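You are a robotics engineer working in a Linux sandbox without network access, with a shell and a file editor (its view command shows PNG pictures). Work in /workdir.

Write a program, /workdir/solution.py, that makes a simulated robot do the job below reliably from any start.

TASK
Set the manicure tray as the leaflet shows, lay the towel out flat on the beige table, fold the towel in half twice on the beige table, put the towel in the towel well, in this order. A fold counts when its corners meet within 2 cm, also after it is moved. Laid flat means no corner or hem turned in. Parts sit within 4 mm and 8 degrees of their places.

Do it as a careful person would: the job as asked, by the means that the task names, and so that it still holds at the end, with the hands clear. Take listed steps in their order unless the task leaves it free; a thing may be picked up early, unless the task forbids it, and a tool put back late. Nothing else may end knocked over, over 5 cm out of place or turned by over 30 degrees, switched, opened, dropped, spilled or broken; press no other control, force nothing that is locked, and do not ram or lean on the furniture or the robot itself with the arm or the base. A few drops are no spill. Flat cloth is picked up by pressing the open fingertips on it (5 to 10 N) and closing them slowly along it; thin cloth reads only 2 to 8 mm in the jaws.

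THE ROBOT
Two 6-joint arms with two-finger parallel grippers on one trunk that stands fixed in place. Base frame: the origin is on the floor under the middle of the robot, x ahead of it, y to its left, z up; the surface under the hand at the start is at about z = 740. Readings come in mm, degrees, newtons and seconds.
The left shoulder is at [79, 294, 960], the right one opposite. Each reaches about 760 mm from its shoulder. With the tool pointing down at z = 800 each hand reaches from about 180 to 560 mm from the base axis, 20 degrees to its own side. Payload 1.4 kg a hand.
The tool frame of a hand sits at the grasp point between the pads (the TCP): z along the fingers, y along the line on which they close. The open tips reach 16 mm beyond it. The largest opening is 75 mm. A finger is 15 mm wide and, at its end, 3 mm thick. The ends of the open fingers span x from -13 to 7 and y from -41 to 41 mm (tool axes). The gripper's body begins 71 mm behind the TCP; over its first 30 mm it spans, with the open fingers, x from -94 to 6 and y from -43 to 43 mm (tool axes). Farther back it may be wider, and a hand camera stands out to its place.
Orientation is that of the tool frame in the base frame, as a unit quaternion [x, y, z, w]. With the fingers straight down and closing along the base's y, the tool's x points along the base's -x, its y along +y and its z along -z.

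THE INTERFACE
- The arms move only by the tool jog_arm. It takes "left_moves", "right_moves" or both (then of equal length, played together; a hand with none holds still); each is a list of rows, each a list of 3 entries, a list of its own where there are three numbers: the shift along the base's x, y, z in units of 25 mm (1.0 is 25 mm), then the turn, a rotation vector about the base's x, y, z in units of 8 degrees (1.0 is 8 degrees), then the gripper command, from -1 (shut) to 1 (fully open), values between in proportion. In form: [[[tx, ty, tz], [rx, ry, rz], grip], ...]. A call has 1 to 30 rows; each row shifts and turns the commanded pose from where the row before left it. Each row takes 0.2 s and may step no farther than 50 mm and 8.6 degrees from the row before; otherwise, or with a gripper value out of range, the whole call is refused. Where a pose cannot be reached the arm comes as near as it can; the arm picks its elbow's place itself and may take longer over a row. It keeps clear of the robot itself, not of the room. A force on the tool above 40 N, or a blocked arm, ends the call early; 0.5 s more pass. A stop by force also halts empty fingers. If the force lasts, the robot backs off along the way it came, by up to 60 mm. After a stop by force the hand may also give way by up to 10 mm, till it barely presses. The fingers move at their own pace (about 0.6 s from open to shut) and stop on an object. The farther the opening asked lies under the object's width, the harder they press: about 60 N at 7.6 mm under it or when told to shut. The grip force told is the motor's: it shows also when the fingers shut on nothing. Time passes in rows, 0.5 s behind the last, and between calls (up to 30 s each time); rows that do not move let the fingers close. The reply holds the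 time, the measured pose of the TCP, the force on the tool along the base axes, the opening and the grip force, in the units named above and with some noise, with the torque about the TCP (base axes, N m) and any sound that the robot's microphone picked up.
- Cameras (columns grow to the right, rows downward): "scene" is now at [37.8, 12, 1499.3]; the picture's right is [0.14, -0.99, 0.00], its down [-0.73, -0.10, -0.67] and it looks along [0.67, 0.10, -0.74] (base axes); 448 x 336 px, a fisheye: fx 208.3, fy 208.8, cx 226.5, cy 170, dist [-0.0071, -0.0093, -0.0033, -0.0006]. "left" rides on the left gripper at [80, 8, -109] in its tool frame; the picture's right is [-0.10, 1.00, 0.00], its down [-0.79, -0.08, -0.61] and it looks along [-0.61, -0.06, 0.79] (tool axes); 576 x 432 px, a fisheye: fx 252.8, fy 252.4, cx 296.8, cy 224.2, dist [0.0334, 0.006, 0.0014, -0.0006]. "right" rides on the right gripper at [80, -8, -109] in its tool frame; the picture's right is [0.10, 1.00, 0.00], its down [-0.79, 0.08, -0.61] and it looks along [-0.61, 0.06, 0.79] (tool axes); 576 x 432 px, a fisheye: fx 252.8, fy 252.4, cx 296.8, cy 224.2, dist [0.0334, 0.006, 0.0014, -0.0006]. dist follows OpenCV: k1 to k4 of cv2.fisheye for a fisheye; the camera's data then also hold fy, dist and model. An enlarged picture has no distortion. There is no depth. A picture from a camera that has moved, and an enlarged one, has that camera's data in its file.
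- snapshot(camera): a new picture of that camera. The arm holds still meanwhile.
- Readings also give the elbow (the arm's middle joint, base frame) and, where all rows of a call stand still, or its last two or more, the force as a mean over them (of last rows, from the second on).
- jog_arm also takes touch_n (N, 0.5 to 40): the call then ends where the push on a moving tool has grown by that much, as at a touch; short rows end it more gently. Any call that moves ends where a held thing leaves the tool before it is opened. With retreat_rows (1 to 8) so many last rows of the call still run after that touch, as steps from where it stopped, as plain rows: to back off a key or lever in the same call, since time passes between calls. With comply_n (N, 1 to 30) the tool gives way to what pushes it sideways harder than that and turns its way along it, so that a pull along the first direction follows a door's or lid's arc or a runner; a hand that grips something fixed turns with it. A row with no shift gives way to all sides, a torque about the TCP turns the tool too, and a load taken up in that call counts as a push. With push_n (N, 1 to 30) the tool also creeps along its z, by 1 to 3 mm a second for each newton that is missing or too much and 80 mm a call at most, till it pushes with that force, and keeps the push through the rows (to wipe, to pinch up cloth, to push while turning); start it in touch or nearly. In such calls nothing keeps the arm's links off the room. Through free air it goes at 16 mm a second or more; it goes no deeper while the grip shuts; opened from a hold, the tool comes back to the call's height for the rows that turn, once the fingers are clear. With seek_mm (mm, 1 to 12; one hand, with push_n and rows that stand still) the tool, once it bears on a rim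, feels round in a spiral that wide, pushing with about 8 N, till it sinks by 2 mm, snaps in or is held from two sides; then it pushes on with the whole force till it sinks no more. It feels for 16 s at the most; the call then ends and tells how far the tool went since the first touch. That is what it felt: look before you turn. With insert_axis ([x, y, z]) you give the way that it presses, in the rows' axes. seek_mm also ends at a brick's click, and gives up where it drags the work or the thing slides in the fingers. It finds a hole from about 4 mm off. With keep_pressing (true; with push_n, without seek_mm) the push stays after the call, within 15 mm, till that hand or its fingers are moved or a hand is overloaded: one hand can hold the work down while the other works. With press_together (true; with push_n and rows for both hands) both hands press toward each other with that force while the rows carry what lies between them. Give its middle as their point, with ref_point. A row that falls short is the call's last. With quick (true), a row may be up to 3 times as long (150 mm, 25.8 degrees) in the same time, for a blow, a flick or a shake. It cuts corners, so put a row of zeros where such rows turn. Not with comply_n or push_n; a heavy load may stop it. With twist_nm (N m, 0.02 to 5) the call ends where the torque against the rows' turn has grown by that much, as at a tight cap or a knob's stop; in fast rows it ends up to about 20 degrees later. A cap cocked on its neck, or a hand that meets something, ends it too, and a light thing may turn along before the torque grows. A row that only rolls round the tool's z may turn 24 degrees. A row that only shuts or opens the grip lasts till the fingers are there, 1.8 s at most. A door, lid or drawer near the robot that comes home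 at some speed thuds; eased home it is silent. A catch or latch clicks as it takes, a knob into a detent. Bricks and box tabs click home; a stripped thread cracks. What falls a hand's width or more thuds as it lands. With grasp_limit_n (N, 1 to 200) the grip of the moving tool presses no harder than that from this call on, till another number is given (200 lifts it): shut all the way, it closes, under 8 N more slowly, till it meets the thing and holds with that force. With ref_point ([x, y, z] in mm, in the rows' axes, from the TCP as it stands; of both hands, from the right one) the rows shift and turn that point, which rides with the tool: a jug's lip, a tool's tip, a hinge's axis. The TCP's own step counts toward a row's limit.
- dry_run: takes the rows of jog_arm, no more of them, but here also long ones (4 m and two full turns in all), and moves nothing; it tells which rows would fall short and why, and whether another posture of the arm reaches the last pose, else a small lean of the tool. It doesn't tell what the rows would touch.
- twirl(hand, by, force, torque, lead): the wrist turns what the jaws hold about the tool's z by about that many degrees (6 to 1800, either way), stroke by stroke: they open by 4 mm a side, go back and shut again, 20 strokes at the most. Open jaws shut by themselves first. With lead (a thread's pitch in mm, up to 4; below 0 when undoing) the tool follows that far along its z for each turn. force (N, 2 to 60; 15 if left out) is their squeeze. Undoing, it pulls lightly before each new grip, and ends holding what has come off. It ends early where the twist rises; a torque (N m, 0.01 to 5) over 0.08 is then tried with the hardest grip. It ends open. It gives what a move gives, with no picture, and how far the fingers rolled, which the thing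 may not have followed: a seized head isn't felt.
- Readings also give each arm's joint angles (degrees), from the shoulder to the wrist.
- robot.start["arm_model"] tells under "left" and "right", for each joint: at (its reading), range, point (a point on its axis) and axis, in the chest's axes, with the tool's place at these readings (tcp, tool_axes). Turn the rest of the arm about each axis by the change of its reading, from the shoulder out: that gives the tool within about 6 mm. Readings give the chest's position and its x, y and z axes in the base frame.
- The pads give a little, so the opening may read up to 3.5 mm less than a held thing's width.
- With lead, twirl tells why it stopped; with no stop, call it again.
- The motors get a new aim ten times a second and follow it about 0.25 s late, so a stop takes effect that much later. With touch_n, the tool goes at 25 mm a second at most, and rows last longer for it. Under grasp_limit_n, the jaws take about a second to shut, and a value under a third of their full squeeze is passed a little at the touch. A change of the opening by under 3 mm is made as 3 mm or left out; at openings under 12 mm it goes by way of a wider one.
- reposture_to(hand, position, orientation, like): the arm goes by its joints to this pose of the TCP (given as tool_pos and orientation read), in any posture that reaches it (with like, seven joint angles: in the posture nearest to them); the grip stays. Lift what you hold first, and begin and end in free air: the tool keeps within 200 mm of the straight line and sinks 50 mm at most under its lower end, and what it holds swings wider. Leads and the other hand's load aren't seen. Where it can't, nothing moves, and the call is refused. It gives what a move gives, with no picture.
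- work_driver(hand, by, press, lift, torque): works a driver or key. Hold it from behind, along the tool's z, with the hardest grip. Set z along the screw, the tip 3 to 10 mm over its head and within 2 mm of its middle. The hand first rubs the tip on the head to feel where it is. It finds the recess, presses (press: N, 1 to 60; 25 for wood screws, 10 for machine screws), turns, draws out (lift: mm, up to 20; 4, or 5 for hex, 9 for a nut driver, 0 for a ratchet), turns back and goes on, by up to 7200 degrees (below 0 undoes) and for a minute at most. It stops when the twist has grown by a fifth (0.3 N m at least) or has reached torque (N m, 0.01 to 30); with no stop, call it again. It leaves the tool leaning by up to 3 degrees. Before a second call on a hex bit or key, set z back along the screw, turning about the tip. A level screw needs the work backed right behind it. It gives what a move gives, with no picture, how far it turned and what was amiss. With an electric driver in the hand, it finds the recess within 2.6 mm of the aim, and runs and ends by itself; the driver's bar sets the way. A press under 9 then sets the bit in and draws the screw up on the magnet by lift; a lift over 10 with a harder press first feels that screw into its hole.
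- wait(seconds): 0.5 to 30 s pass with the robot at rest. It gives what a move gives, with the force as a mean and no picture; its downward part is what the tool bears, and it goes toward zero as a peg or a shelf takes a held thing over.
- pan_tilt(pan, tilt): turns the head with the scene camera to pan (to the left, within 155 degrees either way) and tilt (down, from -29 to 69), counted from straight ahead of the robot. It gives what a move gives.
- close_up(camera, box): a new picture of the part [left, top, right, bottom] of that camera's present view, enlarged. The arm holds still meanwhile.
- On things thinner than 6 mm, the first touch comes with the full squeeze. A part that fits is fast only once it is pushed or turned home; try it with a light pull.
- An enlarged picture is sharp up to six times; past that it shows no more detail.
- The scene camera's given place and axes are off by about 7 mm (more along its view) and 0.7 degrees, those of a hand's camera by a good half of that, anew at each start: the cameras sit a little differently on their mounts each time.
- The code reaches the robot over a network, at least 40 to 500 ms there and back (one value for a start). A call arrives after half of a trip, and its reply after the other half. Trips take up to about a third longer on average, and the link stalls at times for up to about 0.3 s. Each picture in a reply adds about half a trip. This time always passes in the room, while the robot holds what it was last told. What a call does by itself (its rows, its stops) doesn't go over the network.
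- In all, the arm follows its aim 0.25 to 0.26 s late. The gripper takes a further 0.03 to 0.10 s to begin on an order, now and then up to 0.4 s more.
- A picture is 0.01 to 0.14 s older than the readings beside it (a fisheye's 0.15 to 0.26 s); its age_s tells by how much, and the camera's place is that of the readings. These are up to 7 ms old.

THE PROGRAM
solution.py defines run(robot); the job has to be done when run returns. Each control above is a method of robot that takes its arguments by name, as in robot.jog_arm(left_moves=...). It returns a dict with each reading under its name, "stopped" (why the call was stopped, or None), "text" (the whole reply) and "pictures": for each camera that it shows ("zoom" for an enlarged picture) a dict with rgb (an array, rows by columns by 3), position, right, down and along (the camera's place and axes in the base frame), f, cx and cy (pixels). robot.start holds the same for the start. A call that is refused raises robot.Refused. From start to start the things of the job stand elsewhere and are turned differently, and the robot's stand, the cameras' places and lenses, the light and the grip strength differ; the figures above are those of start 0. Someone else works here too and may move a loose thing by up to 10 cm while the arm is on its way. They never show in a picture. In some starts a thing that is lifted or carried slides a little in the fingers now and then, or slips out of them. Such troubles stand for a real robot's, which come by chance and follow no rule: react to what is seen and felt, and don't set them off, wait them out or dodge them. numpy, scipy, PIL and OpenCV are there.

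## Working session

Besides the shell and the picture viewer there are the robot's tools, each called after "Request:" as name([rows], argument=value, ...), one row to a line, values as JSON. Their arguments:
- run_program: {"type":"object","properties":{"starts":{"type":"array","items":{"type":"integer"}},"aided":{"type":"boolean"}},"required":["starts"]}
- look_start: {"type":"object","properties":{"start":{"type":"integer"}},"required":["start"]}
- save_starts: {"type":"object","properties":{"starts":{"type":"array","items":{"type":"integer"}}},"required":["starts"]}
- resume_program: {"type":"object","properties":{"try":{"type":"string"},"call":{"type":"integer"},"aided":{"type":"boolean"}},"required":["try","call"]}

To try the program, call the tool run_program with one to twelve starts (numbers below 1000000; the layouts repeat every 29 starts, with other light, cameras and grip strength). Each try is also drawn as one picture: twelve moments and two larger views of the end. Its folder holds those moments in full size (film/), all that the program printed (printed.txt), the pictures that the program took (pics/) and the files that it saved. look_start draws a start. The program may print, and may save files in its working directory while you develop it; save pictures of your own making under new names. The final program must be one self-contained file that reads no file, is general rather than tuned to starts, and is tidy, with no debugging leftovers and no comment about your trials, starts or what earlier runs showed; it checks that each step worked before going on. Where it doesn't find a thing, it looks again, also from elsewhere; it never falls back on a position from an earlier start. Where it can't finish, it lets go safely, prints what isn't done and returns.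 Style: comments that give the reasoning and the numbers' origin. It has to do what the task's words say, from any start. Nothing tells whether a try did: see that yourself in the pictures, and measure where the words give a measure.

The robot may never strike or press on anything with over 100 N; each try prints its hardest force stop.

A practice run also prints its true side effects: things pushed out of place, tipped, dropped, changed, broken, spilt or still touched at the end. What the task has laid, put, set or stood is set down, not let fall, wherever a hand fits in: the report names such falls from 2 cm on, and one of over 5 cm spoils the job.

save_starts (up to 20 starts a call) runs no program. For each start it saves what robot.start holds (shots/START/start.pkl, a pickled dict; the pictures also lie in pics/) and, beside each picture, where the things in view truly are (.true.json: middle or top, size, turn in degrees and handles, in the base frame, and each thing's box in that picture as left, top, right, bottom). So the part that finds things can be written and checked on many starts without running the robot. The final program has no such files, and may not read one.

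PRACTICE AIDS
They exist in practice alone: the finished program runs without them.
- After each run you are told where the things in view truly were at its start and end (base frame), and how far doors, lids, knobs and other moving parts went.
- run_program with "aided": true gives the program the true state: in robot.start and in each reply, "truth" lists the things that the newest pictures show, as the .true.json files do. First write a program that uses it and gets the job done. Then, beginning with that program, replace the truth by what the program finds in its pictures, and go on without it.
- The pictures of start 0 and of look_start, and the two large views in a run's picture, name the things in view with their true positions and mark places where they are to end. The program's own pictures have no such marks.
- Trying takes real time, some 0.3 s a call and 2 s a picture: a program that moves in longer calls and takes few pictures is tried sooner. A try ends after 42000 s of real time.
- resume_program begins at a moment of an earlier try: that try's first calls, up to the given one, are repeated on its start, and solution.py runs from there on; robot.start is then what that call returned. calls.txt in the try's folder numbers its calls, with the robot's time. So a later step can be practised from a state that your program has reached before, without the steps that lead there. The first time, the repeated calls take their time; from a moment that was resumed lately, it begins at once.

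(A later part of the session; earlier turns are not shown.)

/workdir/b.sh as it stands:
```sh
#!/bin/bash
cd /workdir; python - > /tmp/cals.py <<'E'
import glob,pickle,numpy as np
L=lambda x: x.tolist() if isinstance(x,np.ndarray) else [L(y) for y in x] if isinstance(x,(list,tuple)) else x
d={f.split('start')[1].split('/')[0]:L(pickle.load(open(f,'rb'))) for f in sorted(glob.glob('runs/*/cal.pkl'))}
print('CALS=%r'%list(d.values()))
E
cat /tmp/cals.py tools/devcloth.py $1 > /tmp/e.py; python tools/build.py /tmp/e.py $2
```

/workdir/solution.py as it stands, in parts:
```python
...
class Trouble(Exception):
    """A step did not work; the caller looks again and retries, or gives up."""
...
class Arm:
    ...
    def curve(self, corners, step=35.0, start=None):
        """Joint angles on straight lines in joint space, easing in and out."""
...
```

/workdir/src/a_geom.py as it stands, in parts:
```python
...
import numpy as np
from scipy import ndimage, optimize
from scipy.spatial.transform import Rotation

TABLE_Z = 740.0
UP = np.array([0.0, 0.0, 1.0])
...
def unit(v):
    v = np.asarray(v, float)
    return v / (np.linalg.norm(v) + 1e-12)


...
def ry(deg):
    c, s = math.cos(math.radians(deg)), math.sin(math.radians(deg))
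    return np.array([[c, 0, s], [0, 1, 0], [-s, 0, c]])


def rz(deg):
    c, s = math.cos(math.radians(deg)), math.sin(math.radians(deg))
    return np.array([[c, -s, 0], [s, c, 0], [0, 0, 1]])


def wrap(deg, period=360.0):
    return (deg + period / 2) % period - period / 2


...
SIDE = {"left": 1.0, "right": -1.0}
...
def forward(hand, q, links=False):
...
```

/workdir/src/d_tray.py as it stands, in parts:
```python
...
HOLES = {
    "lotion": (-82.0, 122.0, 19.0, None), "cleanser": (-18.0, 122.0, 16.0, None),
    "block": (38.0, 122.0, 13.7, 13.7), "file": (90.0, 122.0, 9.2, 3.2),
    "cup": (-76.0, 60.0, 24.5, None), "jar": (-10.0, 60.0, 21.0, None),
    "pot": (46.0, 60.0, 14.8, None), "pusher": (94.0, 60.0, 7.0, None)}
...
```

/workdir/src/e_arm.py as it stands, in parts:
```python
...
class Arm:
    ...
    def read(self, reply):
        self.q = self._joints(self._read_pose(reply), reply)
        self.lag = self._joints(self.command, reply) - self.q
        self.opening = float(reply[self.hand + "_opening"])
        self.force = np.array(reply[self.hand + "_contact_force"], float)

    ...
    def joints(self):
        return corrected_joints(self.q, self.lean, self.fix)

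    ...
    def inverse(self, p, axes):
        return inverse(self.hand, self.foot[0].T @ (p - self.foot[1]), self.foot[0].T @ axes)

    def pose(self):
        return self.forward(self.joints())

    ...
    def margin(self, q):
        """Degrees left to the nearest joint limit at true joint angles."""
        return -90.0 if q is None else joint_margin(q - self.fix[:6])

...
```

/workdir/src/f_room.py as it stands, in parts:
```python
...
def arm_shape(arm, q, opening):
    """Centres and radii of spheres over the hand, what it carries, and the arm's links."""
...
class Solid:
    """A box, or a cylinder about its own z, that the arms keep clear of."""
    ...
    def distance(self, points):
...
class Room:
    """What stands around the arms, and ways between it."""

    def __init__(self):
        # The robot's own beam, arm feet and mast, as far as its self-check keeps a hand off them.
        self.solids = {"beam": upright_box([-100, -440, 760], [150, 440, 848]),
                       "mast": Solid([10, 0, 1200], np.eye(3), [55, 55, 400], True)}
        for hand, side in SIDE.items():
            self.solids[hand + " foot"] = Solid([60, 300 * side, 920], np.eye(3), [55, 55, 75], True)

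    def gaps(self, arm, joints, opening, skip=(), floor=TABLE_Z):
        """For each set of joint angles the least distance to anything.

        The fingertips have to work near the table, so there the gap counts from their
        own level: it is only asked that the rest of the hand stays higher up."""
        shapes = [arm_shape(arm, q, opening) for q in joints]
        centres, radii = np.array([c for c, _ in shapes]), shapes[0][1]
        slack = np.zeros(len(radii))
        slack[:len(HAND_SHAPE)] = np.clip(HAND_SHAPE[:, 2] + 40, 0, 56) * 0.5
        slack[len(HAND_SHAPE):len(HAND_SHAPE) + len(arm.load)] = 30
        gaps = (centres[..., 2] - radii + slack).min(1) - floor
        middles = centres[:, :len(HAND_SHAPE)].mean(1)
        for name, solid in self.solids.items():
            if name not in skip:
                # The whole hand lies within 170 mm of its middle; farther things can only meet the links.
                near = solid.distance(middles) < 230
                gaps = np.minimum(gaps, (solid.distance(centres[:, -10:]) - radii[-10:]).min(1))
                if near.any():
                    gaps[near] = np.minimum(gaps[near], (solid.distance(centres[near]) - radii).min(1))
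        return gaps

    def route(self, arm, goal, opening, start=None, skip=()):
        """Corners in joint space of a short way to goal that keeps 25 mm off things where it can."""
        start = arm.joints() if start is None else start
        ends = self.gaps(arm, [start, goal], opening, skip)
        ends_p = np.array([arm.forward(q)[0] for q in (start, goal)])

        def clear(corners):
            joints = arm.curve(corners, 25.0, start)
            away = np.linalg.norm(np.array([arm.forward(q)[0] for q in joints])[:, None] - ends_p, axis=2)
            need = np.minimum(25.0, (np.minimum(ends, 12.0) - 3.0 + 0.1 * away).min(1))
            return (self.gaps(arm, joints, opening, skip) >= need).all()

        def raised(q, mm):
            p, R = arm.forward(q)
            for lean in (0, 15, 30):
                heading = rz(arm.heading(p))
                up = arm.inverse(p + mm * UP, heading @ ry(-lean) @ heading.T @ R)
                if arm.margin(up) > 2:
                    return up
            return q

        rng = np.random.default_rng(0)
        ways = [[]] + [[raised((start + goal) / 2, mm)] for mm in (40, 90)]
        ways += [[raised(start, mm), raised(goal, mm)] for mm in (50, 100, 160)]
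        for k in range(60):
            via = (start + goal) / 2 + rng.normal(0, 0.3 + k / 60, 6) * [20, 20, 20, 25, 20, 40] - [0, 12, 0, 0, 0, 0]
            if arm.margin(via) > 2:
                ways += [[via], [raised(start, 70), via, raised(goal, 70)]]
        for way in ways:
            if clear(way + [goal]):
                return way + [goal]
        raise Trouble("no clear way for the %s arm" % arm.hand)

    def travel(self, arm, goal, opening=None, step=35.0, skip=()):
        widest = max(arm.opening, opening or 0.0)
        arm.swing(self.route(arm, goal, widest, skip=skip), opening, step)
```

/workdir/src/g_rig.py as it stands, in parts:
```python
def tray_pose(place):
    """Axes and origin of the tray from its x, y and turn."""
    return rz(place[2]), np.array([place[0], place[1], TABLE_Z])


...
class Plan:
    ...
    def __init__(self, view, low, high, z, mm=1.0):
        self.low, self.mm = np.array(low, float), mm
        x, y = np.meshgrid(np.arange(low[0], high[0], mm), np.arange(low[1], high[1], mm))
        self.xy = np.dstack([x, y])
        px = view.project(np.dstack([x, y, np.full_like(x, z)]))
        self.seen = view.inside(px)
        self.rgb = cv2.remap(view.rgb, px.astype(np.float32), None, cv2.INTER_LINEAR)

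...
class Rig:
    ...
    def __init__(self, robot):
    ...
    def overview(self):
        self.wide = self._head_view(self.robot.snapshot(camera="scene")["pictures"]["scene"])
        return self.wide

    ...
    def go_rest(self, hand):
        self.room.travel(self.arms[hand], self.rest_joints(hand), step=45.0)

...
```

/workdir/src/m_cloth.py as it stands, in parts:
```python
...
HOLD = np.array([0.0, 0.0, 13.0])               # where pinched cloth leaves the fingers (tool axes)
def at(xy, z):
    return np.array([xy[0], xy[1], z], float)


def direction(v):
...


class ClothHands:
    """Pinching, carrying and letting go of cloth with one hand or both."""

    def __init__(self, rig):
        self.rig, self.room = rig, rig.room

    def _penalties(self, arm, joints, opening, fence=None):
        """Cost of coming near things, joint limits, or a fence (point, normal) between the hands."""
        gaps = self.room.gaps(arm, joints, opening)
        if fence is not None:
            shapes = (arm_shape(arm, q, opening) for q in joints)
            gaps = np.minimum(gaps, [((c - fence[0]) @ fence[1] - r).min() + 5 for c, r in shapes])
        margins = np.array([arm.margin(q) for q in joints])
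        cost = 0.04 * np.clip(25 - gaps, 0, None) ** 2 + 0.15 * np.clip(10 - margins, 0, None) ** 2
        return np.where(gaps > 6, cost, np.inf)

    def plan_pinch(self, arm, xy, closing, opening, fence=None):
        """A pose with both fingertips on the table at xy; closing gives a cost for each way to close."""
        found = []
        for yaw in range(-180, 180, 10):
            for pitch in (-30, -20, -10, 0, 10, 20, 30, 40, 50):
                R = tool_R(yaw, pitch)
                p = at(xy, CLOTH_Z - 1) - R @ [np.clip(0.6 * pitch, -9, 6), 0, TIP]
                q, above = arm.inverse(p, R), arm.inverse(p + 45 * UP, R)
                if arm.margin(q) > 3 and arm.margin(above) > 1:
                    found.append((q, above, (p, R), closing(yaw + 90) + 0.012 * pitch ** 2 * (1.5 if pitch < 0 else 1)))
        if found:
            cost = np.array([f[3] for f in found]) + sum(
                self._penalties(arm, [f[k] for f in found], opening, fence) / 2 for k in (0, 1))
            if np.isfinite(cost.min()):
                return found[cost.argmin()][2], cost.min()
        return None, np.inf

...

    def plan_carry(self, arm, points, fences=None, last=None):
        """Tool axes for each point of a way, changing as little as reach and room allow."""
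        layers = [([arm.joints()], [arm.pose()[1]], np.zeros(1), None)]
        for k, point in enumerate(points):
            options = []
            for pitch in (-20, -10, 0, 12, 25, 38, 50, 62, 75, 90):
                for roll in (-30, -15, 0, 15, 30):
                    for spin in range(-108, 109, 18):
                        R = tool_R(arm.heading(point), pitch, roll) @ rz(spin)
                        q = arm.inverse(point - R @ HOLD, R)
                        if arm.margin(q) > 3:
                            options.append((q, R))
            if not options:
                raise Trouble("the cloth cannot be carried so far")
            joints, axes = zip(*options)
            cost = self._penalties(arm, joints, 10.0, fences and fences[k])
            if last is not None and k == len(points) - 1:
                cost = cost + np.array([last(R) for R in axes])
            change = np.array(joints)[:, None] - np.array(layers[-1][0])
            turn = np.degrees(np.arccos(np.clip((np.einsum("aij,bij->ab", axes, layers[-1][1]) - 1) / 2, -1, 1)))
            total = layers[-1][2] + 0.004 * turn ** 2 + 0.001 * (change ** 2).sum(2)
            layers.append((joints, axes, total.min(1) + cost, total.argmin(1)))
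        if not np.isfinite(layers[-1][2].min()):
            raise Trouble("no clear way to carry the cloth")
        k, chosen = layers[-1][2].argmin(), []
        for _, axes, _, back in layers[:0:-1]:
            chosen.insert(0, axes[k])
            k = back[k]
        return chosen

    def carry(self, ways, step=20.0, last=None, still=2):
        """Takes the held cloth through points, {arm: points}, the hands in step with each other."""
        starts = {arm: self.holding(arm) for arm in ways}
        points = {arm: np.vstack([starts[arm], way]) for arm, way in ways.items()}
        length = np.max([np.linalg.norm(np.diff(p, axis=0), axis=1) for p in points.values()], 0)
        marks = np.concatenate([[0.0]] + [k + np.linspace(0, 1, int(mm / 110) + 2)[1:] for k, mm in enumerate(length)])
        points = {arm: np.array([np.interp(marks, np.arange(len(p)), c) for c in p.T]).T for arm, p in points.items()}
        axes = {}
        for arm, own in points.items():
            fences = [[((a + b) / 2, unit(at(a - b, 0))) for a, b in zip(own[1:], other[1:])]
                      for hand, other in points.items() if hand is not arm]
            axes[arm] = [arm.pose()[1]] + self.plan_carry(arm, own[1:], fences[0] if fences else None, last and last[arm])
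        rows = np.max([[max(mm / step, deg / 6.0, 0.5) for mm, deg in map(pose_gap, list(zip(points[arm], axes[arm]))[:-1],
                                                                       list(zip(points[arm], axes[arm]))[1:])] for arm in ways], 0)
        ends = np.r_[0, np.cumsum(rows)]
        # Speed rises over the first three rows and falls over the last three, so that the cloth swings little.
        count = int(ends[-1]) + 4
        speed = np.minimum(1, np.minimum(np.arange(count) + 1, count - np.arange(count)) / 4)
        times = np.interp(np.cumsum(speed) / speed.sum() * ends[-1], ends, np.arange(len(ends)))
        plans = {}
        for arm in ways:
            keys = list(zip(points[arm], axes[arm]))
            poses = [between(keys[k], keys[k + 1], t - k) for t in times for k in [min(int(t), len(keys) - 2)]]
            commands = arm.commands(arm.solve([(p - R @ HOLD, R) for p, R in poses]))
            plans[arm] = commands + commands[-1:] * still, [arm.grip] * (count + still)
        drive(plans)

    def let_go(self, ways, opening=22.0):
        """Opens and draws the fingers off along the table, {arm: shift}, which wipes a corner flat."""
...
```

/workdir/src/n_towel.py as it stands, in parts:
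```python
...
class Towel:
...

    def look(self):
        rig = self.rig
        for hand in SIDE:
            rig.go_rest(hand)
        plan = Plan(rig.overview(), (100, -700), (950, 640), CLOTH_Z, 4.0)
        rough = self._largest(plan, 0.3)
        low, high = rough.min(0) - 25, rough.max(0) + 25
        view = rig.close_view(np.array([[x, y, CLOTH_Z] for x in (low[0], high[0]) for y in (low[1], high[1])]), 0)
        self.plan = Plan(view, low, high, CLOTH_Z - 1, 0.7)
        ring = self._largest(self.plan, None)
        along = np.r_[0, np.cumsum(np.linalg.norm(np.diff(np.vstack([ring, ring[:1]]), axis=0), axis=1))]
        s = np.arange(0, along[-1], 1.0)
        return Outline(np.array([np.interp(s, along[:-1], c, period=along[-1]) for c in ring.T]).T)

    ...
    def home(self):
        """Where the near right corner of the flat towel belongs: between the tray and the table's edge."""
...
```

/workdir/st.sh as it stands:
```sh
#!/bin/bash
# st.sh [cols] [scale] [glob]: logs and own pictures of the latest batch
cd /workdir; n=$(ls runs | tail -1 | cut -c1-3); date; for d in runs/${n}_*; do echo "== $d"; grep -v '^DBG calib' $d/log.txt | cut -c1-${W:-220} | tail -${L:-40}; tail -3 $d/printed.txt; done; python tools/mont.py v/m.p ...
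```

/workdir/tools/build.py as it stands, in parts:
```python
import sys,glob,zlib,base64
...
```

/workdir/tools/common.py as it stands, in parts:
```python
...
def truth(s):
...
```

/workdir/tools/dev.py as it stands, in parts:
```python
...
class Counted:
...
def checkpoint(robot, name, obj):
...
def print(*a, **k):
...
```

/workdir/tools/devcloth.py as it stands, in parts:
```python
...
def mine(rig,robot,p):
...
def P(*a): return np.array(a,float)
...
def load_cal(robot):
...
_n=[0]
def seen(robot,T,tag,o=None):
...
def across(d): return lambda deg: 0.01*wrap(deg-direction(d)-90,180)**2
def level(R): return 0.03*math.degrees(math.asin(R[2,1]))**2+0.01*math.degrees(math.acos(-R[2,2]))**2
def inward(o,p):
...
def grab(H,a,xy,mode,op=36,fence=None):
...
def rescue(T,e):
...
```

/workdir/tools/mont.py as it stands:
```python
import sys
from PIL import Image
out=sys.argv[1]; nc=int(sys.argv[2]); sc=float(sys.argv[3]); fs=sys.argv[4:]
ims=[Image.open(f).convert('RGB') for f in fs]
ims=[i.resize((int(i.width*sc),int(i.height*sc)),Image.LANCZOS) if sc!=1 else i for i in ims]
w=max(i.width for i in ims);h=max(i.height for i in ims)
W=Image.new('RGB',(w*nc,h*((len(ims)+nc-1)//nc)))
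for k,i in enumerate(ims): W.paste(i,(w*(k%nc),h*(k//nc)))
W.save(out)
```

View /workdir/start0/pics/000_scene.png

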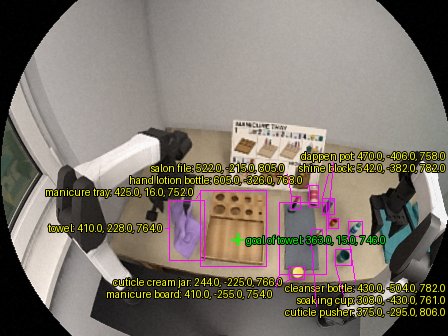

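```bash
cd /workdir && L=30 ./st.sh 5 0.9; python - <<'E'
import json
print(json.dumps([t for t in json.load(open('shots/0/pics/000_scene.true.json'))['things']])[:3500])
E
```

```text
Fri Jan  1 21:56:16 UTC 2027
== runs/020_start0
home [245.  164.3] 220.0 518.0
look0 call 9 t 11 [[505, 284, 744], [421, 230, 743], [256, 173, 750], [459, 294, 762]] open 0.28 top 810.0 sides [100 174 236  50] area 247
 pinch left [280.6 181.4] cost 0 yaw 20 tilt 0 -> 3.4 [-1.1  1.7  9.1]
look1 call 21 t 47 [[637, 261, 744], [564, 259, 754], [247, 174, 743], [427, 210, 743]] open 0.39 top 773.0 sides [ 73 327 183 215] area 329
 TROUBLE the arm stopped: stopped in row 13 (left hand): the held thing left the tool; the commanded pose is now the measured one
look2 call 32 t 73 [[637, 261, 744], [564, 259, 754], [250, 177, 743], [427, 210, 743]] open 0.4 top 773.0 sides [ 73 323 179 215] area 332
 pinch left [271.7 191.5] cost 0 yaw 30 tilt 0 -> 3.9 [-1.3  0.9 10.2]
look3 call 44 t 111 [[650, 233, 744], [575, 234, 755], [262, 153, 746], [431, 197, 743]] open 0.41 top 768.0 sides [ 75 323 174 222] area 338
 pinch left [278.6 178.4] cost 3 yaw -30 tilt 0 -> 0.0 [1.8 0.5 9.4]
end call 56 t 147 [[650, 233, 744], [575, 234, 755], [266, 147, 743], [430, 197, 743]] open 0.42 top 769.0 sides [ 75 321 171 222] area 351
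== runs/020_start7
home [235.  243.8] 208.0 522.0
look0 call 9 t 13 [[592, 303, 744], [511, 242, 743], [362, 162, 763], [540, 309, 751]] open 0.23 top 811.0 sides [101 169 230  52] area 210
 pinch left [504.  231.6] cost 0 yaw -0 tilt 0 -> 10.9 [-1.8  0.9 11.6]
moved call 20 t 44 [[617, 309, 762], [516, 243, 743], [365, 263, 743], [546, 377, 743]] open 0.34 top 799.0 sides [121 151 213 100] area 313
 pinch left [384.7 279.3] cost 0 yaw 40 tilt 0 -> 3.4 [ 0.1 -0.5  7.5]
look1 call 32 t 84 [[599, 400, 744], [555, 316, 771], [232, 252, 752], [418, 308, 743]] open 0.43 top 777.0 sides [ 99 329 194 203] area 358
 pinch left [259.5 265.1] cost 0 yaw -70 tilt 0 -> 0.0 [ 0.3 -0.3  9.3]
 TROUBLE the arm stopped: stopped in row 4 (left hand): the held thing left the tool; the commanded pose is now the measured one
look2 call 44 t 111 [[599, 400, 744], [553, 324, 779], [240, 252, 743], [415, 307, 743]] open 0.46 top 784.0 sides [ 95 323 183 206] area 388
 pinch left [262.4 263.9] cost 0 yaw 30 tilt 0 -> 3.7 [0.2 0.5 6.6]
look3 call 57 t 154 [[620, 393, 756], [558, 248, 743], [225, 258, 750], [443, 377, 757]] open 0.47 top 774.0 sides [158 333 248 178] area 398
 pinch left [255.3 259.3] cost 0 yaw 90 tilt 0 -> 0.0 [ 0.3 -0.1 10.7]
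end call 71 t 199 [[617, 387, 756], [548, 241, 743], [226, 253, 743], [439, 377, 757]] open 0.48 top 774.0 sides [162 322 246 178] area 411
[{"name": "manicure tray", "centre": [425.0, 16.0, 752.0], "size": [230.0, 310.0, 24.0], "yaw": -89.0, "tilt": 0, "foot_top_z": [740.0, 764.0], "box": [200, 190, 266, 266]}, {"name": "hand lotion bottle", "centre": [605.0, -326.0, 768.0], "size": [36.0, 36.0, 99.0], "yaw": -117.0, "tilt": 76, "foot_top_z": [733.0, 804.0], "box": [309, 185, 318, 207]}, {"name": "cleanser bottle", "centre": [430.0, -504.0, 782.0], "size": [30.0, 30.0, 84.0], "yaw": 74.0, "tilt": 0, "foot_top_z": [740.0, 824.0], "box": [348, 221, 362, 236]}, {"name": "shine block", "centre": [542.0, -382.0, 782.0], "size": [25.0, 25.0, 85.0], "yaw": 152.0, "tilt": 0, "foot_top_z": [740.0, 825.0], "box": [322, 198, 334, 214]}, {"name": "salon file", "centre": [522.0, -215.0, 805.0], "size": [16.0, 4.0, 110.0], "yaw": -90.0, "tilt": 3, "foot_top_z": [750.0, 860.0], "box": [291, 196, 300, 209]}, {"name": "soaking cup", "centre": [308.0, -430.0, 761.0], "size": [49.0, 47.0, 42.0], "yaw": -95.0, "tilt": 0, "foot_top_z": [740.0, 782.0], "box": [335, 249, 351, 265]}, {"name": "cuticle cream jar", "centre": [244.0, -225.0, 766.0], "size": [42.0, 42.0, 44.0], "yaw": -176.0, "tilt": 17, "foot_top_z": [739.0, 794.0], "box": [289, 266, 304, 279]}, {"name": "dappen pot", "centre": [470.0, -406.0, 758.0], "size": [31.0, 29.0, 36.0], "yaw": 161.0, "tilt": 0, "foot_top_z": [740.0, 776.0], "box": [328, 218, 338, 228]}, {"name": "cuticle pusher", "centre": [375.0, -295.0, 806.0], "size": [12.0, 12.0, 112.0], "yaw": -90.0, "tilt": 0, "foot_top_z": [750.0, 862.0], "box": [311, 229, 322, 243]}, {"name": "towel", "centre": [410.0, 228.0, 764.0], "corners": [[269.0, 170.0, 749.0], [489.0, 209.0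, 785.0], [500.0, 294.0, 744.0], [254.0, 177.0, 750.0]], "top_z": 810.0, "own_corners": [[500.0, 294.0, 744.0], [417.0, 238.0, 743.0], [254.0, 177.0, 750.0], [454.0, 303.0, 762.0]], "lies_open": 0.28, "box": [169, 200, 204, 260]}, {"name": "beige table", "top": [627.0, -390.0, 740.0], "size": [1830.0, 825.0], "yaw": -90.0}, {"name": "towel well", "top": [363.0, 15.0, 746.0], "size": [218.0, 174.0], "yaw": -89.0}, {"name": "manicure board", "centre": [410.0, -255.0, 754.0], "size": [140.0, 300.0, 28.0], "yaw": -90.0, "tilt": 0, "foot_top_z": [740.0, 768.0], "box": [279, 202, 326, 274]}]
```

View /workdir/v/m.png

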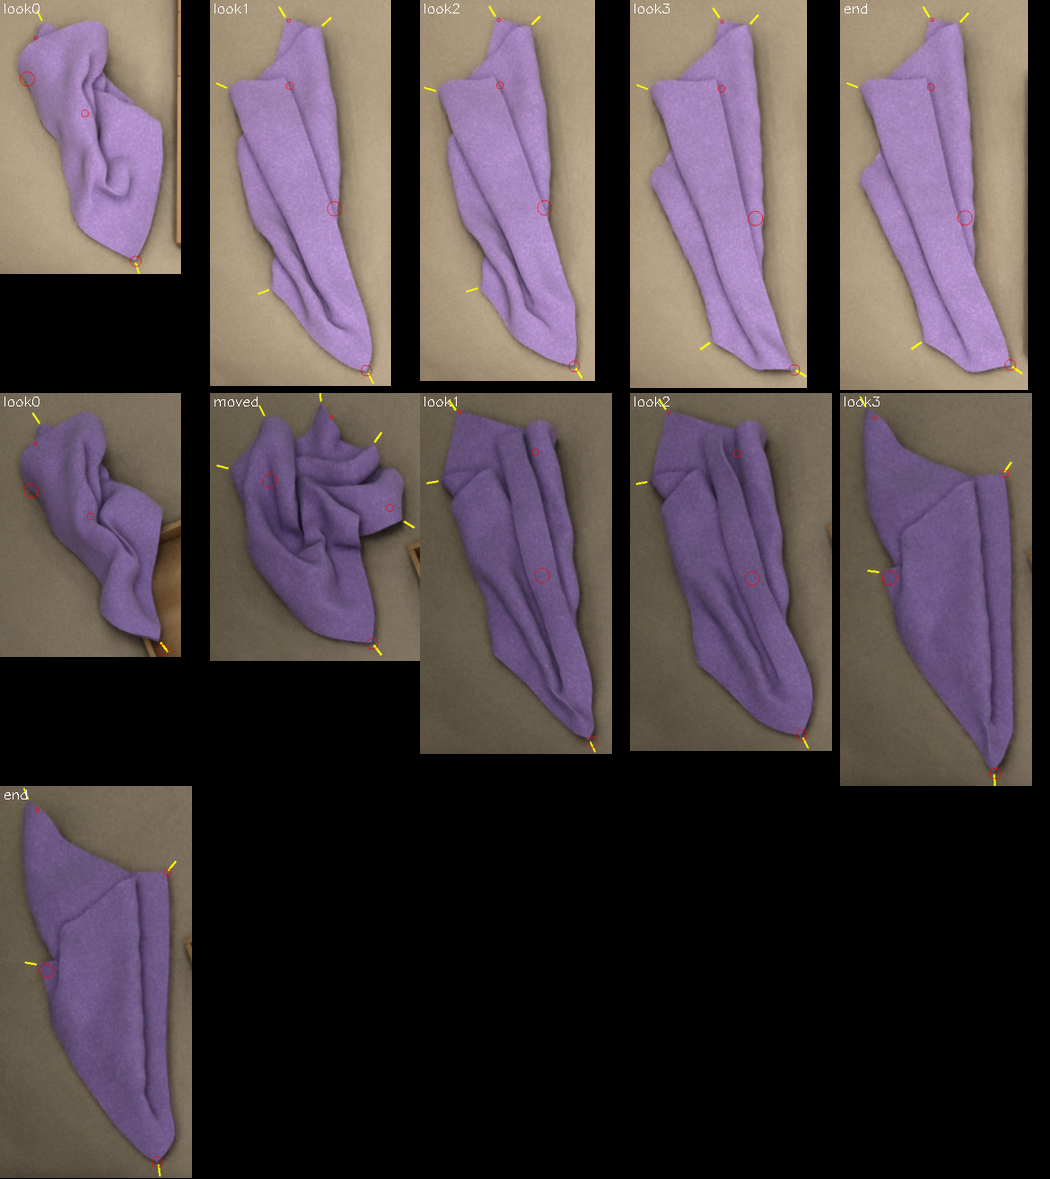

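```bash
cd /workdir && python - <<'E'
import re
s=open('src/f_room.py').read()
s=s.replace('''    def __init__(self):
        # The robot's own beam''','''    def __init__(self, arms):
        self.arms = arms
        # The robot's own beam''')
s=s.replace('''                    gaps[near] = np.minimum(gaps[near], (solid.distance(centres[near]) - radii).min(1))
        return gaps
''','''                    gaps[near] = np.minimum(gaps[near], (solid.distance(centres[near]) - radii).min(1))
        for other in self.arms.values():
            if other is not arm and "other arm" not in skip:
                own, sizes = arm_shape(other, other.joints(), other.opening)
                apart = spatial.distance.cdist(centres.reshape(-1, 3), own) - sizes
                gaps = np.minimum(gaps, (apart.min(1).reshape(len(gaps), -1) - radii).min(1) - 10)
        return gaps
''')
open('src/f_room.py','w').write(s)
s=open('src/a_geom.py').read().replace('import ndimage, optimize','import ndimage, optimize, spatial'); open('src/a_geom.py','w').write(s)
s=open('src/g_rig.py').read().replace('Room()','Room(self.arms)'); open('src/g_rig.py','w').write(s)
s=open('src/m_cloth.py').read()
s=s.replace("gaps = self.room.gaps(arm, joints, opening)\n","gaps = self.room.gaps(arm, joints, opening, () if fence is None else (\"other arm\",))\n")
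open('src/m_cloth.py','w').write(s)
E
python - <<'E'
exec(open('/workdir/tools/common.py').read())
for s in range(29):
    t=truth(s); tr=t['manicure tray']; tb=t['beige table']
    R=rz(tr['yaw']); c=np.array([[a*115,b*155,0] for a,b in ((-1,-1),(1,-1),(1,1),(-1,1))])@R.T+tr['centre']
    k=c[:,1].argmax(); side=tb['top'][1]+915; front=tb['top'][0]-412
    print(s,'front %d side %d traymax %d at x %d  width %d yaw %d'%(front,side,c[k,1],c[k,0],side-c[k,1],tr['yaw']),'tray xmin %d'%c[:,0].min(), np.array(t['towel']['own_corners'])[2])
E
```

```text
0 front 215 side 525 traymax 133 at x 577  width 391 yaw -89 tray xmin 268 [254. 177. 750.]
1 front 215 side 475 traymax 68 at x 232  width 406 yaw -91 tray xmin 228 [319. 156. 749.]
2 front 165 side 425 traymax 106 at x 293  width 318 yaw -5 tray xmin 266 [197. 188. 755.]
3 front 265 side 475 traymax 87 at x 630  width 387 yaw -84 tray xmin 321 [331.  70. 764.]
4 front 215 side 525 traymax 174 at x 506  width 350 yaw 10 tray xmin 279 [290. 164. 743.]
5 front 215 side 425 traymax 120 at x 375  width 304 yaw 158 tray xmin 259 [314. 137. 744.]
6 front 216 side 525 traymax 174 at x 558  width 350 yaw 102 tray xmin 255 [254. 142. 747.]
7 front 215 side 525 traymax 222 at x 469  width 302 yaw -157 tray xmin 257 [372. 165. 763.]
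8 front 215 side 425 traymax 34 at x 581  width 390 yaw -85 tray xmin 272 [312.  89. 752.]
9 front 265 side 475 traymax 153 at x 512  width 321 yaw -173 tray xmin 283 [315. 148. 749.]
10 front 215 side 425 traymax 54 at x 551  width 370 yaw -79 tray xmin 246 [325. 166. 751.]
11 front 215 side 525 traymax 205 at x 343  width 319 yaw 169 tray xmin 284 [259. 213. 747.]
12 front 165 side 475 traymax 163 at x 399  width 311 yaw -49 tray xmin 165 [291. 167. 749.]
13 front 265 side 425 traymax 68 at x 316  width 356 yaw 179 tray xmin 311 [322. 187. 769.]
14 front 165 side 475 traymax 153 at x 257  width 321 yaw -97 tray xmin 229 [194. 164. 749.]
15 front 265 side 475 traymax 104 at x 328  width 370 yaw -102 tray xmin 280 [313. 115. 753.]
16 front 215 side 525 traymax 136 at x 544  width 388 yaw -79 tray xmin 239 [221. 313. 751.]
17 front 265 side 525 traymax 134 at x 335  width 390 yaw -104 tray xmin 279 [298. 131. 759.]
18 front 215 side 425 traymax 69 at x 299  width 355 yaw -103 tray xmin 248 [302. 109. 747.]
19 front 215 side 525 traymax 106 at x 290  width 418 yaw -97 tray xmin 262 [300. 265. 758.]
20 front 165 side 475 traymax 34 at x 558  width 441 yaw -90 tray xmin 248 [236. 285. 750.]
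21 front 216 side 525 traymax 236 at x 332  width 288 yaw 172 tray xmin 289 [305. 295. 750.]
22 front 215 side 525 traymax 145 at x 556  width 379 yaw -78 tray xmin 253 [244. 303. 753.]
23 front 215 side 425 traymax 15 at x 593  width 409 yaw 94 tray xmin 284 [320.  69. 748.]
24 front 216 side 525 traymax 116 at x 278  width 408 yaw -96 tray xmin 254 [260. 285. 753.]
25 front 266 side 475 traymax 146 at x 395  width 328 yaw -1 tray xmin 390 [357. 207. 747.]
26 front 215 side 525 traymax 133 at x 566  width 391 yaw -80 tray xmin 261 [268. 146. 753.]
27 front 265 side 575 traymax 263 at x 396  width 311 yaw 167 tray xmin 327 [395. 209. 754.]
28 front 165 side 475 traymax 90 at x 485  width 384 yaw -75 tray xmin 186 [246.  63. 752.]
```

```bash
cd /workdir && python - <<'E'
s=open('src/n_towel.py').read()
s=s.replace('''    def look(self):
        rig = self.rig
        for hand in SIDE:
            rig.go_rest(hand)''','''    def look(self, idle=SIDE):
        rig = self.rig
        for hand in idle:
            rig.go_rest(hand)''')
open('src/n_towel.py','w').write(s)
E
cat >> tools/devcloth.py <<'E'
def true_solids(rig,robot):
    for n,t in robot.truth.items():
        if n in ('manicure tray','towel','beige table','towel well') or 'centre' not in t: continue
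        c=mine(rig,robot,t['centre']); s=np.array(t['size'])/2
        if t.get('tilt',0)>5: s[:]=s.max()
        rig.room.solids[n]=Solid(c,rz(t['yaw']),s)
    R,p=tray_pose(rig.tray)
    for n,h in dict(lotion=99,cleanser=84,block=85,file=110,cup=42,jar=44,pot=36,pusher=112).items():
        x,y,r,_=HOLES[n]; rig.room.solids['set '+n]=Solid(p+R@[x,y,6+h/2],R,[r+2,r+2,h/2],True)
def yaw_of(R): return direction(-R[:,0])
def natural(yaw): return lambda R: level(R)+0.005*wrap(direction(R[:,1])-90-yaw)**2
def film(rig,tag):
    v=rig.overview(); im=cv2.resize(v.rgb[90:336,60:300],None,fx=1.5,fy=1.5,interpolation=cv2.INTER_CUBIC); cv2.putText(im,tag,(3,14),0,.5,(255,255,255),1)
    _n[0]+=1; cv2.imwrite('t%02d.png'%_n[0],im[...,::-1])
def fences(a,b): m=at((a[:2]+b[:2])/2,0); return (m,unit(at(a[:2]-b[:2],0))),(m,unit(at(b[:2]-a[:2],0)))
E
cat > exp12.py <<'E'
def run(robot):
    robot=Counted(robot); rig=load_cal(robot); T=Towel(rig); H=T.hands; a,b=T.left,T.right
    true_solids(rig,robot); h=T.home(); print('home',h,rig.front,rig.side); mid=h[1]+130
    try:
        o,c=seen(robot,T,'heap'); d=inward(o,c[2]); xy=c[2][:2]+25*d
        if H.plan_pinch(a,xy,across(d),36)[0] is None:
            grab(H,a,o.middle,lambda d:0,50); H.carry({a:[at(o.middle,850),at(o.middle+[0,100],850),at(o.middle+[0,100],770)]}); H.let_go({a:P(0,0)},60)
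            o,c=seen(robot,T,'moved'); d=inward(o,c[2]); xy=c[2][:2]+25*d
        grab(H,a,xy,across(d)); off=yaw_of(a.pose()[1])-direction(d)
        F=P(h[0]+420,mid,1170)
        H.carry({a:[at(xy,800),at((xy+F[:2])/2,1050),F]},step=25,still=4)
        end=h+[20,25]
        H.carry({a:[at(end+[75,75],830),at(end,752)]},step=20,last={a:natural(45+off)})
        H.let_go({a:P(-12,-12)})
        o,c=seen(robot,T,'kite')
        dA,dC=inward(o,c[2]),inward(o,c[0]); A,C=c[2][:2]+25*dA,c[0][:2]+25*dC
        grab(H,b,A,across(dA)); offA=direction(b.pose()[1][:,1])-90-direction(dA)
        grab(H,a,C,across(dC)); offC=direction(a.pose()[1][:,1])-90-direction(dC)
        L=P(366,0); A1=h+[20,25]; out=min(200,math.sqrt(730**2-(A1[0]-60)**2)-300-A1[1])
        H.carry({b:[at(A,800),at(A1+[0,out],960)],a:[at(C,800),at(A1+L+[0,out],960)]},step=20,still=5); film(rig,'diag'); print('force',a.force,b.force)
        H.carry({b:[at(A1,790),at(A1,754)],a:[at(A1+L,790),at(A1+L,754)]},step=15,last={b:natural(20+offA),a:natural(180+offC)})
        H.let_go({a:P(15,0)})
        o,c=seen(robot,T,'peaks',T.look(['left']))
        dD=inward(o,c[3]); D=c[3][:2]+25*dD
        grab(H,a,D,across(dD)); offD=direction(a.pose()[1][:,1])-90-direction(dD)
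        S=P(0,190); A1=h+[18,25]; far=min(350,math.sqrt(735**2-(A1[1]+300)**2)+60-A1[0]); print('far',far)
        H.carry({b:[at(A1+[30,0],850),at(A1+[far/2,0],1090),at(A1+[far,0],1090)],a:[at(D,850),at(A1+S+[far/2,0],1090),at(A1+S+[far,0],1090)]},step=20,still=6); film(rig,'edge'); print('force',a.force,b.force)
        H.carry({b:[at(A1+[15,0],765),at(A1,752)],a:[at(A1+S+[15,0],765),at(A1+S,752)]},step=15,last={b:natural(45+offA),a:natural(-45+offD)}); film(rig,'down')
        H.let_go({b:P(-10,-15),a:P(-10,15)},30)
    except Trouble as e: rescue(T,e)
    seen(robot,T,'end'); checkpoint(robot,'end',rig)
E
./b.sh exp12.py && time python tools/mock.py 0
```

```text
home [239.  164.3] 214.0 524.0
heap call 9 t 9 [[505, 284, 744], [421, 230, 743], [256, 173, 750], [459, 294, 762]] open 0.28 top 810.0 sides [100 174 236  50] area 239
 pinch left [280.4 181.8] cost 0 yaw 20 tilt 0 -> 5.5 [ 0.6  0.9 -0.6]
kite call 23 t 43 [[505, 284, 744], [421, 230, 743], [256, 173, 750], [459, 294, 762]] open 0.28 top 810.0 sides [100 174 236  50] area 239
 pinch right [280.4 181.8] cost 6 yaw -180 tilt 0 -> 5.5 [ 0.4 -0.3  0.3]
 pinch left [482.  276.3] cost 0 yaw 20 tilt 0 -> 5.5 [ 0.6  0.9 -0.6]
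 TROUBLE no clear way to carry the cloth
end call 43 t 85 [[505, 284, 744], [421, 230, 743], [256, 173, 750], [459, 294, 762]] open 0.28 top 810.0 sides [100 174 236  50] area 239
CK end call 43 t 85.6

real	0m5.563s
user	0m5.005s
sys	0m0.760s
```

```bash
cd /workdir && python - <<'E'
s=open('src/f_room.py').read()
s=s.replace('''    def gaps(self, arm, joints, opening, skip=(), floor=TABLE_Z):
        """For each set of joint angles the least distance to anything.
''','''    def other_arm(self, arm):
        other = next(a for a in self.arms.values() if a is not arm)
        return arm_shape(other, other.joints(), other.opening)

    def gaps(self, arm, joints, opening, skip=(), floor=TABLE_Z, other=None):
        """For each set of joint angles the least distance to anything, the other arm included.
''')
a=s.index("        for other in self.arms.values():"); b=s.index("    def route(")
s=s[:a]+'''        own, sizes = self.other_arm(arm) if other is None else other
        near = (spatial.distance.cdist(centres[:, ::6].reshape(-1, 3), own) - sizes).min(0) < 150
        if near.any():
            apart = spatial.distance.cdist(centres.reshape(-1, 3), own[near]) - sizes[near]
            gaps = np.minimum(gaps, (apart.min(1).reshape(len(gaps), -1) - radii).min(1) - 10)
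        return gaps

'''+s[b:]
open('src/f_room.py','w').write(s)
s=open('src/m_cloth.py').read()
a=s.index("    def _penalties("); b=s.index("        margins = np.array")
s=s[:a]+'''    def _penalties(self, arm, joints, opening, other=None):
        """Cost of coming near things, the other arm or joint limits."""
        gaps = self.room.gaps(arm, joints, opening, other=other)
'''+s[b:]
s=s.replace("opening, fence=None):","opening, other=None):").replace("opening, fence) / 2","opening, other) / 2")
s=s.replace("def plan_carry(self, arm, points, fences=None, last=None):","def plan_carry(self, arm, points, others=None, last=None):").replace("10.0, fences and fences[k])","10.0, others and others[k])")
a=s.index("        axes = {}\n"); b=s.index("        rows = np.max(")
s=s[:a]+'''        axes, others = {}, None
        # The right arm has less freedom here, so it chooses first and only leaves room for the left hand.
        order = sorted(ways, key=lambda arm: SIDE[arm.hand])
        if len(order) == 2:
            others = [room_for_hand(p) for p in points[order[1]][1:]]
        for arm in order:
            axes[arm] = [arm.pose()[1]] + self.plan_carry(arm, points[arm][1:], others, last and last[arm])
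            others = [arm_shape(arm, arm.inverse(p - R @ HOLD, R), 10.0) for p, R in zip(points[arm][1:], axes[arm][1:])]
'''+s[b:]
s=s.replace('''class ClothHands:''','''def room_for_hand(point):
    """Spheres over a hand that holds this point from above."""
    return at(point, point[2]) + np.outer([20, 70, 130], UP), np.array([25.0, 50.0, 55.0])


class ClothHands:''')
open('src/m_cloth.py','w').write(s)
E
./b.sh exp12.py && time python tools/mock.py 0;  python tools/mock.py 7
```

```text
home [239.  164.3] 214.0 524.0
heap call 9 t 9 [[505, 284, 744], [421, 230, 743], [256, 173, 750], [459, 294, 762]] open 0.28 top 810.0 sides [100 174 236  50] area 239
 pinch left [280.4 181.8] cost 0 yaw 20 tilt 0 -> 5.5 [ 0.6  0.9 -0.6]
kite call 23 t 43 [[505, 284, 744], [421, 230, 743], [256, 173, 750], [459, 294, 762]] open 0.28 top 810.0 sides [100 174 236  50] area 239
 pinch right [280.4 181.8] cost 6 yaw -180 tilt 0 -> 5.5 [ 0.4 -0.3  0.3]
 pinch left [482.  276.3] cost 0 yaw 20 tilt 0 -> 5.5 [ 0.6  0.9 -0.6]
force [ 0.6  0.9 -0.6] [ 0.4 -0.3  0.3]
peaks call 41 t 87 [[505, 284, 744], [421, 230, 743], [256, 173, 750], [459, 294, 762]] open 0.28 top 810.0 sides [100 174 236  50] area 239
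 pinch left [445.6 273.9] cost 4 yaw 50 tilt 10 -> 5.5 [ 0.6  0.9 -0.6]
far 350
force [ 0.6  0.9 -0.6] [ 0.4 -0.3  0.3]

home [235.  245.4] 194.0 526.0
heap call 9 t 9 [[592, 303, 744], [511, 242, 743], [362, 162, 763], [540, 309, 751]] open 0.23 top 811.0 sides [101 169 230  52] area 163
 pinch left [498.8 222.6] cost 0 yaw 20 tilt 0 -> 5.5 [0.9 0.2 0.5]
moved call 20 t 33 [[592, 303, 744], [511, 242, 743], [362, 162, 763], [540, 309, 751]] open 0.23 top 811.0 sides [101 169 230  52] area 163
 TROUBLE no pinch pose
end call 24 t 34 [[592, 303, 744], [511, 242, 743], [362, 162, 763], [540, 309, 751]] open 0.23 top 811.0 sides [101 169 230  52] area 163
CK end call 24 t 34.9
Traceback (most recent call last):
  File "/workdir/tools/mock.py", line 28, in <module>
    try: runpy.run_path('/workdir/solution.py')['run'](Mock(int(sys.argv[1])))
         ~~~~~~~~~~~~~~~~~~~~~~~~~~~~~~~~~~~~~~~~~~~~~^^^^^^^^^^^^^^^^^^^^^^^^
  File "/workdir/solution.py", line 1328, in run
    seen(robot,T,'end'); checkpoint(robot,'end',rig)
    ~~~~^^^^^^^^^^^^^^^
  File "/workdir/solution.py", line 1257, in seen
    o=o or T.look(); t=robot.truth['towel']; c=np.array([mine(T.rig,robot,p) for p in t['own_corners']])
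           ~~~~~~^^
  File "/workdir/solution.py", line 1142, in look
    rig.go_rest(hand)
    ~~~~~~~~~~~^^^^^^
  File "/workdir/solution.py", line 930, in go_rest
    self.room.travel(self.arms[hand], self.rest_joints(hand), step=45.0)
    ~~~~~~~~~~~~~~~~^^^^^^^^^^^^^^^^^^^^^^^^^^^^^^^^^^^^^^^^^^^^^^^^^^^^
  File "/workdir/solution.py", line 731, in travel
    arm.swing(self.route(arm, goal, widest, skip=skip), opening, step)
              ~~~~~~~~~~^^^^^^^^^^^^^^^^^^^^^^^^^^^^^^
  File "/workdir/solution.py", line 727, in route
    raise Trouble("no clear way for the %s arm" % arm.hand)
<run_path>.Trouble: no clear way for the left arm

real	0m10.768s
user	0m9.510s
sys	0m1.430s
```

```bash
cd /workdir && cat > /tmp/dbg.py <<'E'
import re
s=open('/workdir/solution.py').read()
s=s.replace('''        raise Trouble("no clear way for the %s arm" % arm.hand)''','''        print('DBG',start,goal,ends,arm.pose()[0],self.gaps(arm, arm.curve([goal],25.,start), opening, skip))
        c,r=arm_shape(arm,start,opening); print({n:round((s.distance(c)-r).min()) for n,s in self.solids.items()})
        raise Trouble("no clear way for the %s arm" % arm.hand)''')
open('/workdir/solution.py','w').write(s)
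E
python /tmp/dbg.py; N=900 python tools/mock.py 0 2>/dev/null
```

```text
0], [459, 294, 762]] open 0.28 top 810.0 sides [100 174 236  50] area 239
 pinch left [445.6 273.9] cost 4 yaw 50 tilt 10 -> 5.5 [ 0.6  0.9 -0.6]
far 350
force [ 0.6  0.9 -0.6] [ 0.4 -0.3  0.3]
DBG [ 24.1  -2.9  57.5 -54.4  16.8 107.1] [  0. -45.   5. -35.   0.   0.] [31.  16.7] [246.2 396.1 815.4] [ 39.5  42.7  39.5  31.1  21.7  11.5   1.   -8.5 -14.5 -13.8  -7.  -19.5 -21.2 -10.8   5.9  24.5  29.2  26.8  24.8  23.   21.4  20.2  19.1  18.2  17.4  16.7]
{'beam': 31, 'mast': 201, 'left foot': 52, 'right foot': 517, 'tray': 206, 'wall': 57, 'sill': 41, 'hand lotion bottle': 615, 'cleanser bottle': 782, 'shine block': 693, 'salon file': 537, 'soaking cup': 699, 'cuticle cream jar': 500, 'dappen pot': 701, 'cuticle pusher': 578, 'manicure board': 491, 'set lotion': 281, 'set cleanser': 333, 'set block': 378, 'set file': 421, 'set cup': 258, 'set jar': 310, 'set pot': 364, 'set pusher': 397}
```

```bash
cd /workdir && python - <<'E'
s=open('src/f_room.py').read()
a=s.index("    def route("); b=s.index("    def travel(")
s=s[:a]+'''    def route(self, arm, goal, opening, start=None, skip=()):
        """Corners in joint space of a short way to goal that keeps 25 mm off things where it can.

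        The shortest way through a set of likely and random postures is tried leg by leg."""
        start = arm.joints() if start is None else start
        ends = self.gaps(arm, [start, goal], opening, skip)
        ends_p = np.array([arm.forward(q)[0] for q in (start, goal)])

        def clear(joints):
            away = np.linalg.norm(np.array([arm.forward(q)[0] for q in joints])[:, None] - ends_p, axis=2)
            need = np.minimum(25.0, (np.minimum(ends, 12.0) - 3.0 + 0.1 * away).min(1))
            return self.gaps(arm, joints, opening, skip) >= need

        def raised(q, mm):
            p, R = arm.forward(q)
            for lean in (0, 15, 30):
                heading = rz(arm.heading(p))
                up = arm.inverse(p + mm * UP, heading @ ry(-lean) @ heading.T @ R)
                if arm.margin(up) > 2:
                    return up
            return q

        if clear(arm.curve([goal], 25.0, start)).all():
            return [goal]
        rng = np.random.default_rng(0)
        vias = [raised(q, mm) for q in (start, (start + goal) / 2, goal) for mm in (40, 90, 160)]
        vias += [np.array([q[0], -10, -5, -20, 0, q[5]]) for q in (start, goal)]
        vias += [start + (goal - start) * rng.uniform() + rng.normal(0, 0.3 + k / 70, 6) * [20, 20, 20, 25, 20, 40]
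                 - [0, 12, 0, 0, 0, 0] for k in range(90)]
        vias = np.array([q for q in vias if arm.margin(q) > 2])
        nodes = np.vstack([start, goal, vias[clear(vias)]])
        cost = spatial.distance.squareform(spatial.distance.pdist(nodes * [1, 1, 1, 0.6, 0.6, 0.3]) + 8.0)
        tried = set()
        for _ in range(150):
            before = csgraph.dijkstra(cost, indices=1, return_predecessors=True)[1]
            if before[0] < 0:
                break
            way = [0]
            while way[-1] != 1:
                way.append(before[way[-1]])
            for a, b in zip(way[:-1], way[1:]):
                if (a, b) not in tried and not clear(arm.curve([nodes[b]], 25.0, nodes[a])).all():
                    cost[a, b] = cost[b, a] = 0.0
                    break
                tried.add((a, b))
            else:
                return list(nodes[way[1:]])
        raise Trouble("no clear way for the %s arm" % arm.hand)

'''+s[b:]
open('src/f_room.py','w').write(s)
s=open('src/a_geom.py').read().replace('from scipy.spatial.transform','from scipy.sparse import csgraph\nfrom scipy.spatial.transform'); open('src/a_geom.py','w').write(s)
E
./b.sh exp12.py && time N=500 python tools/mock.py 0; N=900 python tools/mock.py 2;  N=900 python tools/mock.py 25
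```

```text
 open 0.28 top 810.0 sides [100 174 236  50] area 239
 pinch right [280.4 181.8] cost 6 yaw -180 tilt 0 -> 5.5 [ 0.4 -0.3  0.3]
 pinch left [482.  276.3] cost 0 yaw 20 tilt 0 -> 5.5 [ 0.6  0.9 -0.6]
force [ 0.6  0.9 -0.6] [ 0.4 -0.3  0.3]
peaks call 41 t 87 [[505, 284, 744], [421, 230, 743], [256, 173, 750], [459, 294, 762]] open 0.28 top 810.0 sides [100 174 236  50] area 239
 pinch left [445.6 273.9] cost 4 yaw 50 tilt 10 -> 5.5 [ 0.6  0.9 -0.6]
far 350
force [ 0.6  0.9 -0.6] [ 0.4 -0.3  0.3]

home [235.  151.4] 196.0 450.0
heap call 9 t 9 [[465, 215, 745], [364, 184, 743], [189, 192, 755], [416, 223, 757]] open 0.28 top 811.0 sides [105 175 229  50] area 243
 pinch left [213.8 186.7] cost 2 yaw -10 tilt 10 -> 5.5 [ 0.5  0.2 -0.2]
kite call 23 t 44 [[465, 215, 745], [364, 184, 743], [189, 192, 755], [416, 223, 757]] open 0.28 top 811.0 sides [105 175 229  50] area 243
 pinch right [213.8 186.7] cost 3 yaw -20 tilt 0 -> 5.5 [-0.2 -0.5 -0.3]
 pinch left [440.6 209.9] cost 1 yaw 10 tilt 0 -> 5.5 [ 0.5  0.2 -0.2]
 TROUBLE no clear way to carry the cloth
end call 42 t 84 [[465, 215, 745], [364, 184, 743], [189, 192, 755], [416, 223, 757]] open 0.28 top 811.0 sides [105 175 229  50] area 243
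CK end call 42 t 84.3

pen 0.29 top 808.0 sides [ 99 177 240  50] area 163
 pinch left [384.7 212.8] cost 0 yaw 20 tilt 0 -> 5.5 [ 0.3  0.1 -0.9]
kite call 23 t 43 [[619, 299, 744], [532, 251, 743], [360, 204, 747], [575, 312, 763]] open 0.29 top 808.0 sides [ 99 177 240  50] area 163
 pinch right [384.7 212.8] cost 19 yaw 20 tilt 40 -> 5.5 [ 0.4  0.  -0.6]
 pinch left [597.1 289.1] cost 5 yaw 30 tilt 20 -> 5.5 [ 0.3  0.1 -0.9]
force [ 0.3  0.1 -0.9] [ 0.4  0.  -0.6]
peaks call 41 t 87 [[619, 299, 744], [532, 251, 743], [360, 204, 747], [575, 312, 763]] open 0.29 top 808.0 sides [ 99 177 240  50] area 163
 pinch left [555.4 297.6] cost 1 yaw 40 tilt 10 -> 5.5 [ 0.3  0.1 -0.9]
far 279.3468000499993
force [ 0.3  0.1 -0.9] [ 0.4  0.  -0.6]
end call 57 t 128 [[619, 299, 744], [532, 251, 743], [360, 204, 747], [575, 312, 763]] open 0.29 top 808.0 sides [ 99 177 240  50] area 163
CK end call 57 t 128.70000000000002
Traceback (most recent call last):
  File "/workdir/tools/mock.py", line 28, in <module>
    try: runpy.run_path('/workdir/solution.py')['run'](Mock(int(sys.argv[1])))
         ~~~~~~~~~~~~~~~~~~~~~~~~~~~~~~~~~~~~~~~~~~~~~^^^^^^^^^^^^^^^^^^^^^^^^
  File "/workdir/solution.py", line 1345, in run
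    seen(robot,T,'end'); checkpoint(robot,'end',rig)
    ~~~~^^^^^^^^^^^^^^^
  File "/workdir/solution.py", line 1274, in seen
    o=o or T.look(); t=robot.truth['towel']; c=np.array([mine(T.rig,robot,p) for p in t['own_corners']])
           ~~~~~~^^
  File "/workdir/solution.py", line 1159, in look
    rig.go_rest(hand)
    ~~~~~~~~~~~^^^^^^
  File "/workdir/solution.py", line 947, in go_rest
    self.room.travel(self.arms[hand], self.rest_joints(hand), step=45.0)
    ~~~~~~~~~~~~~~~~^^^^^^^^^^^^^^^^^^^^^^^^^^^^^^^^^^^^^^^^^^^^^^^^^^^^
  File "/workdir/solution.py", line 748, in travel
    arm.swing(self.route(arm, goal, widest, skip=skip), opening, step)
              ~~~~~~~~~~^^^^^^^^^^^^^^^^^^^^^^^^^^^^^^
  File "/workdir/solution.py", line 744, in route
    raise Trouble("no clear way for the %s arm" % arm.hand)
<run_path>.Trouble: no clear way for the left arm

real	0m10.057s
user	0m9.010s
sys	0m1.247s
```

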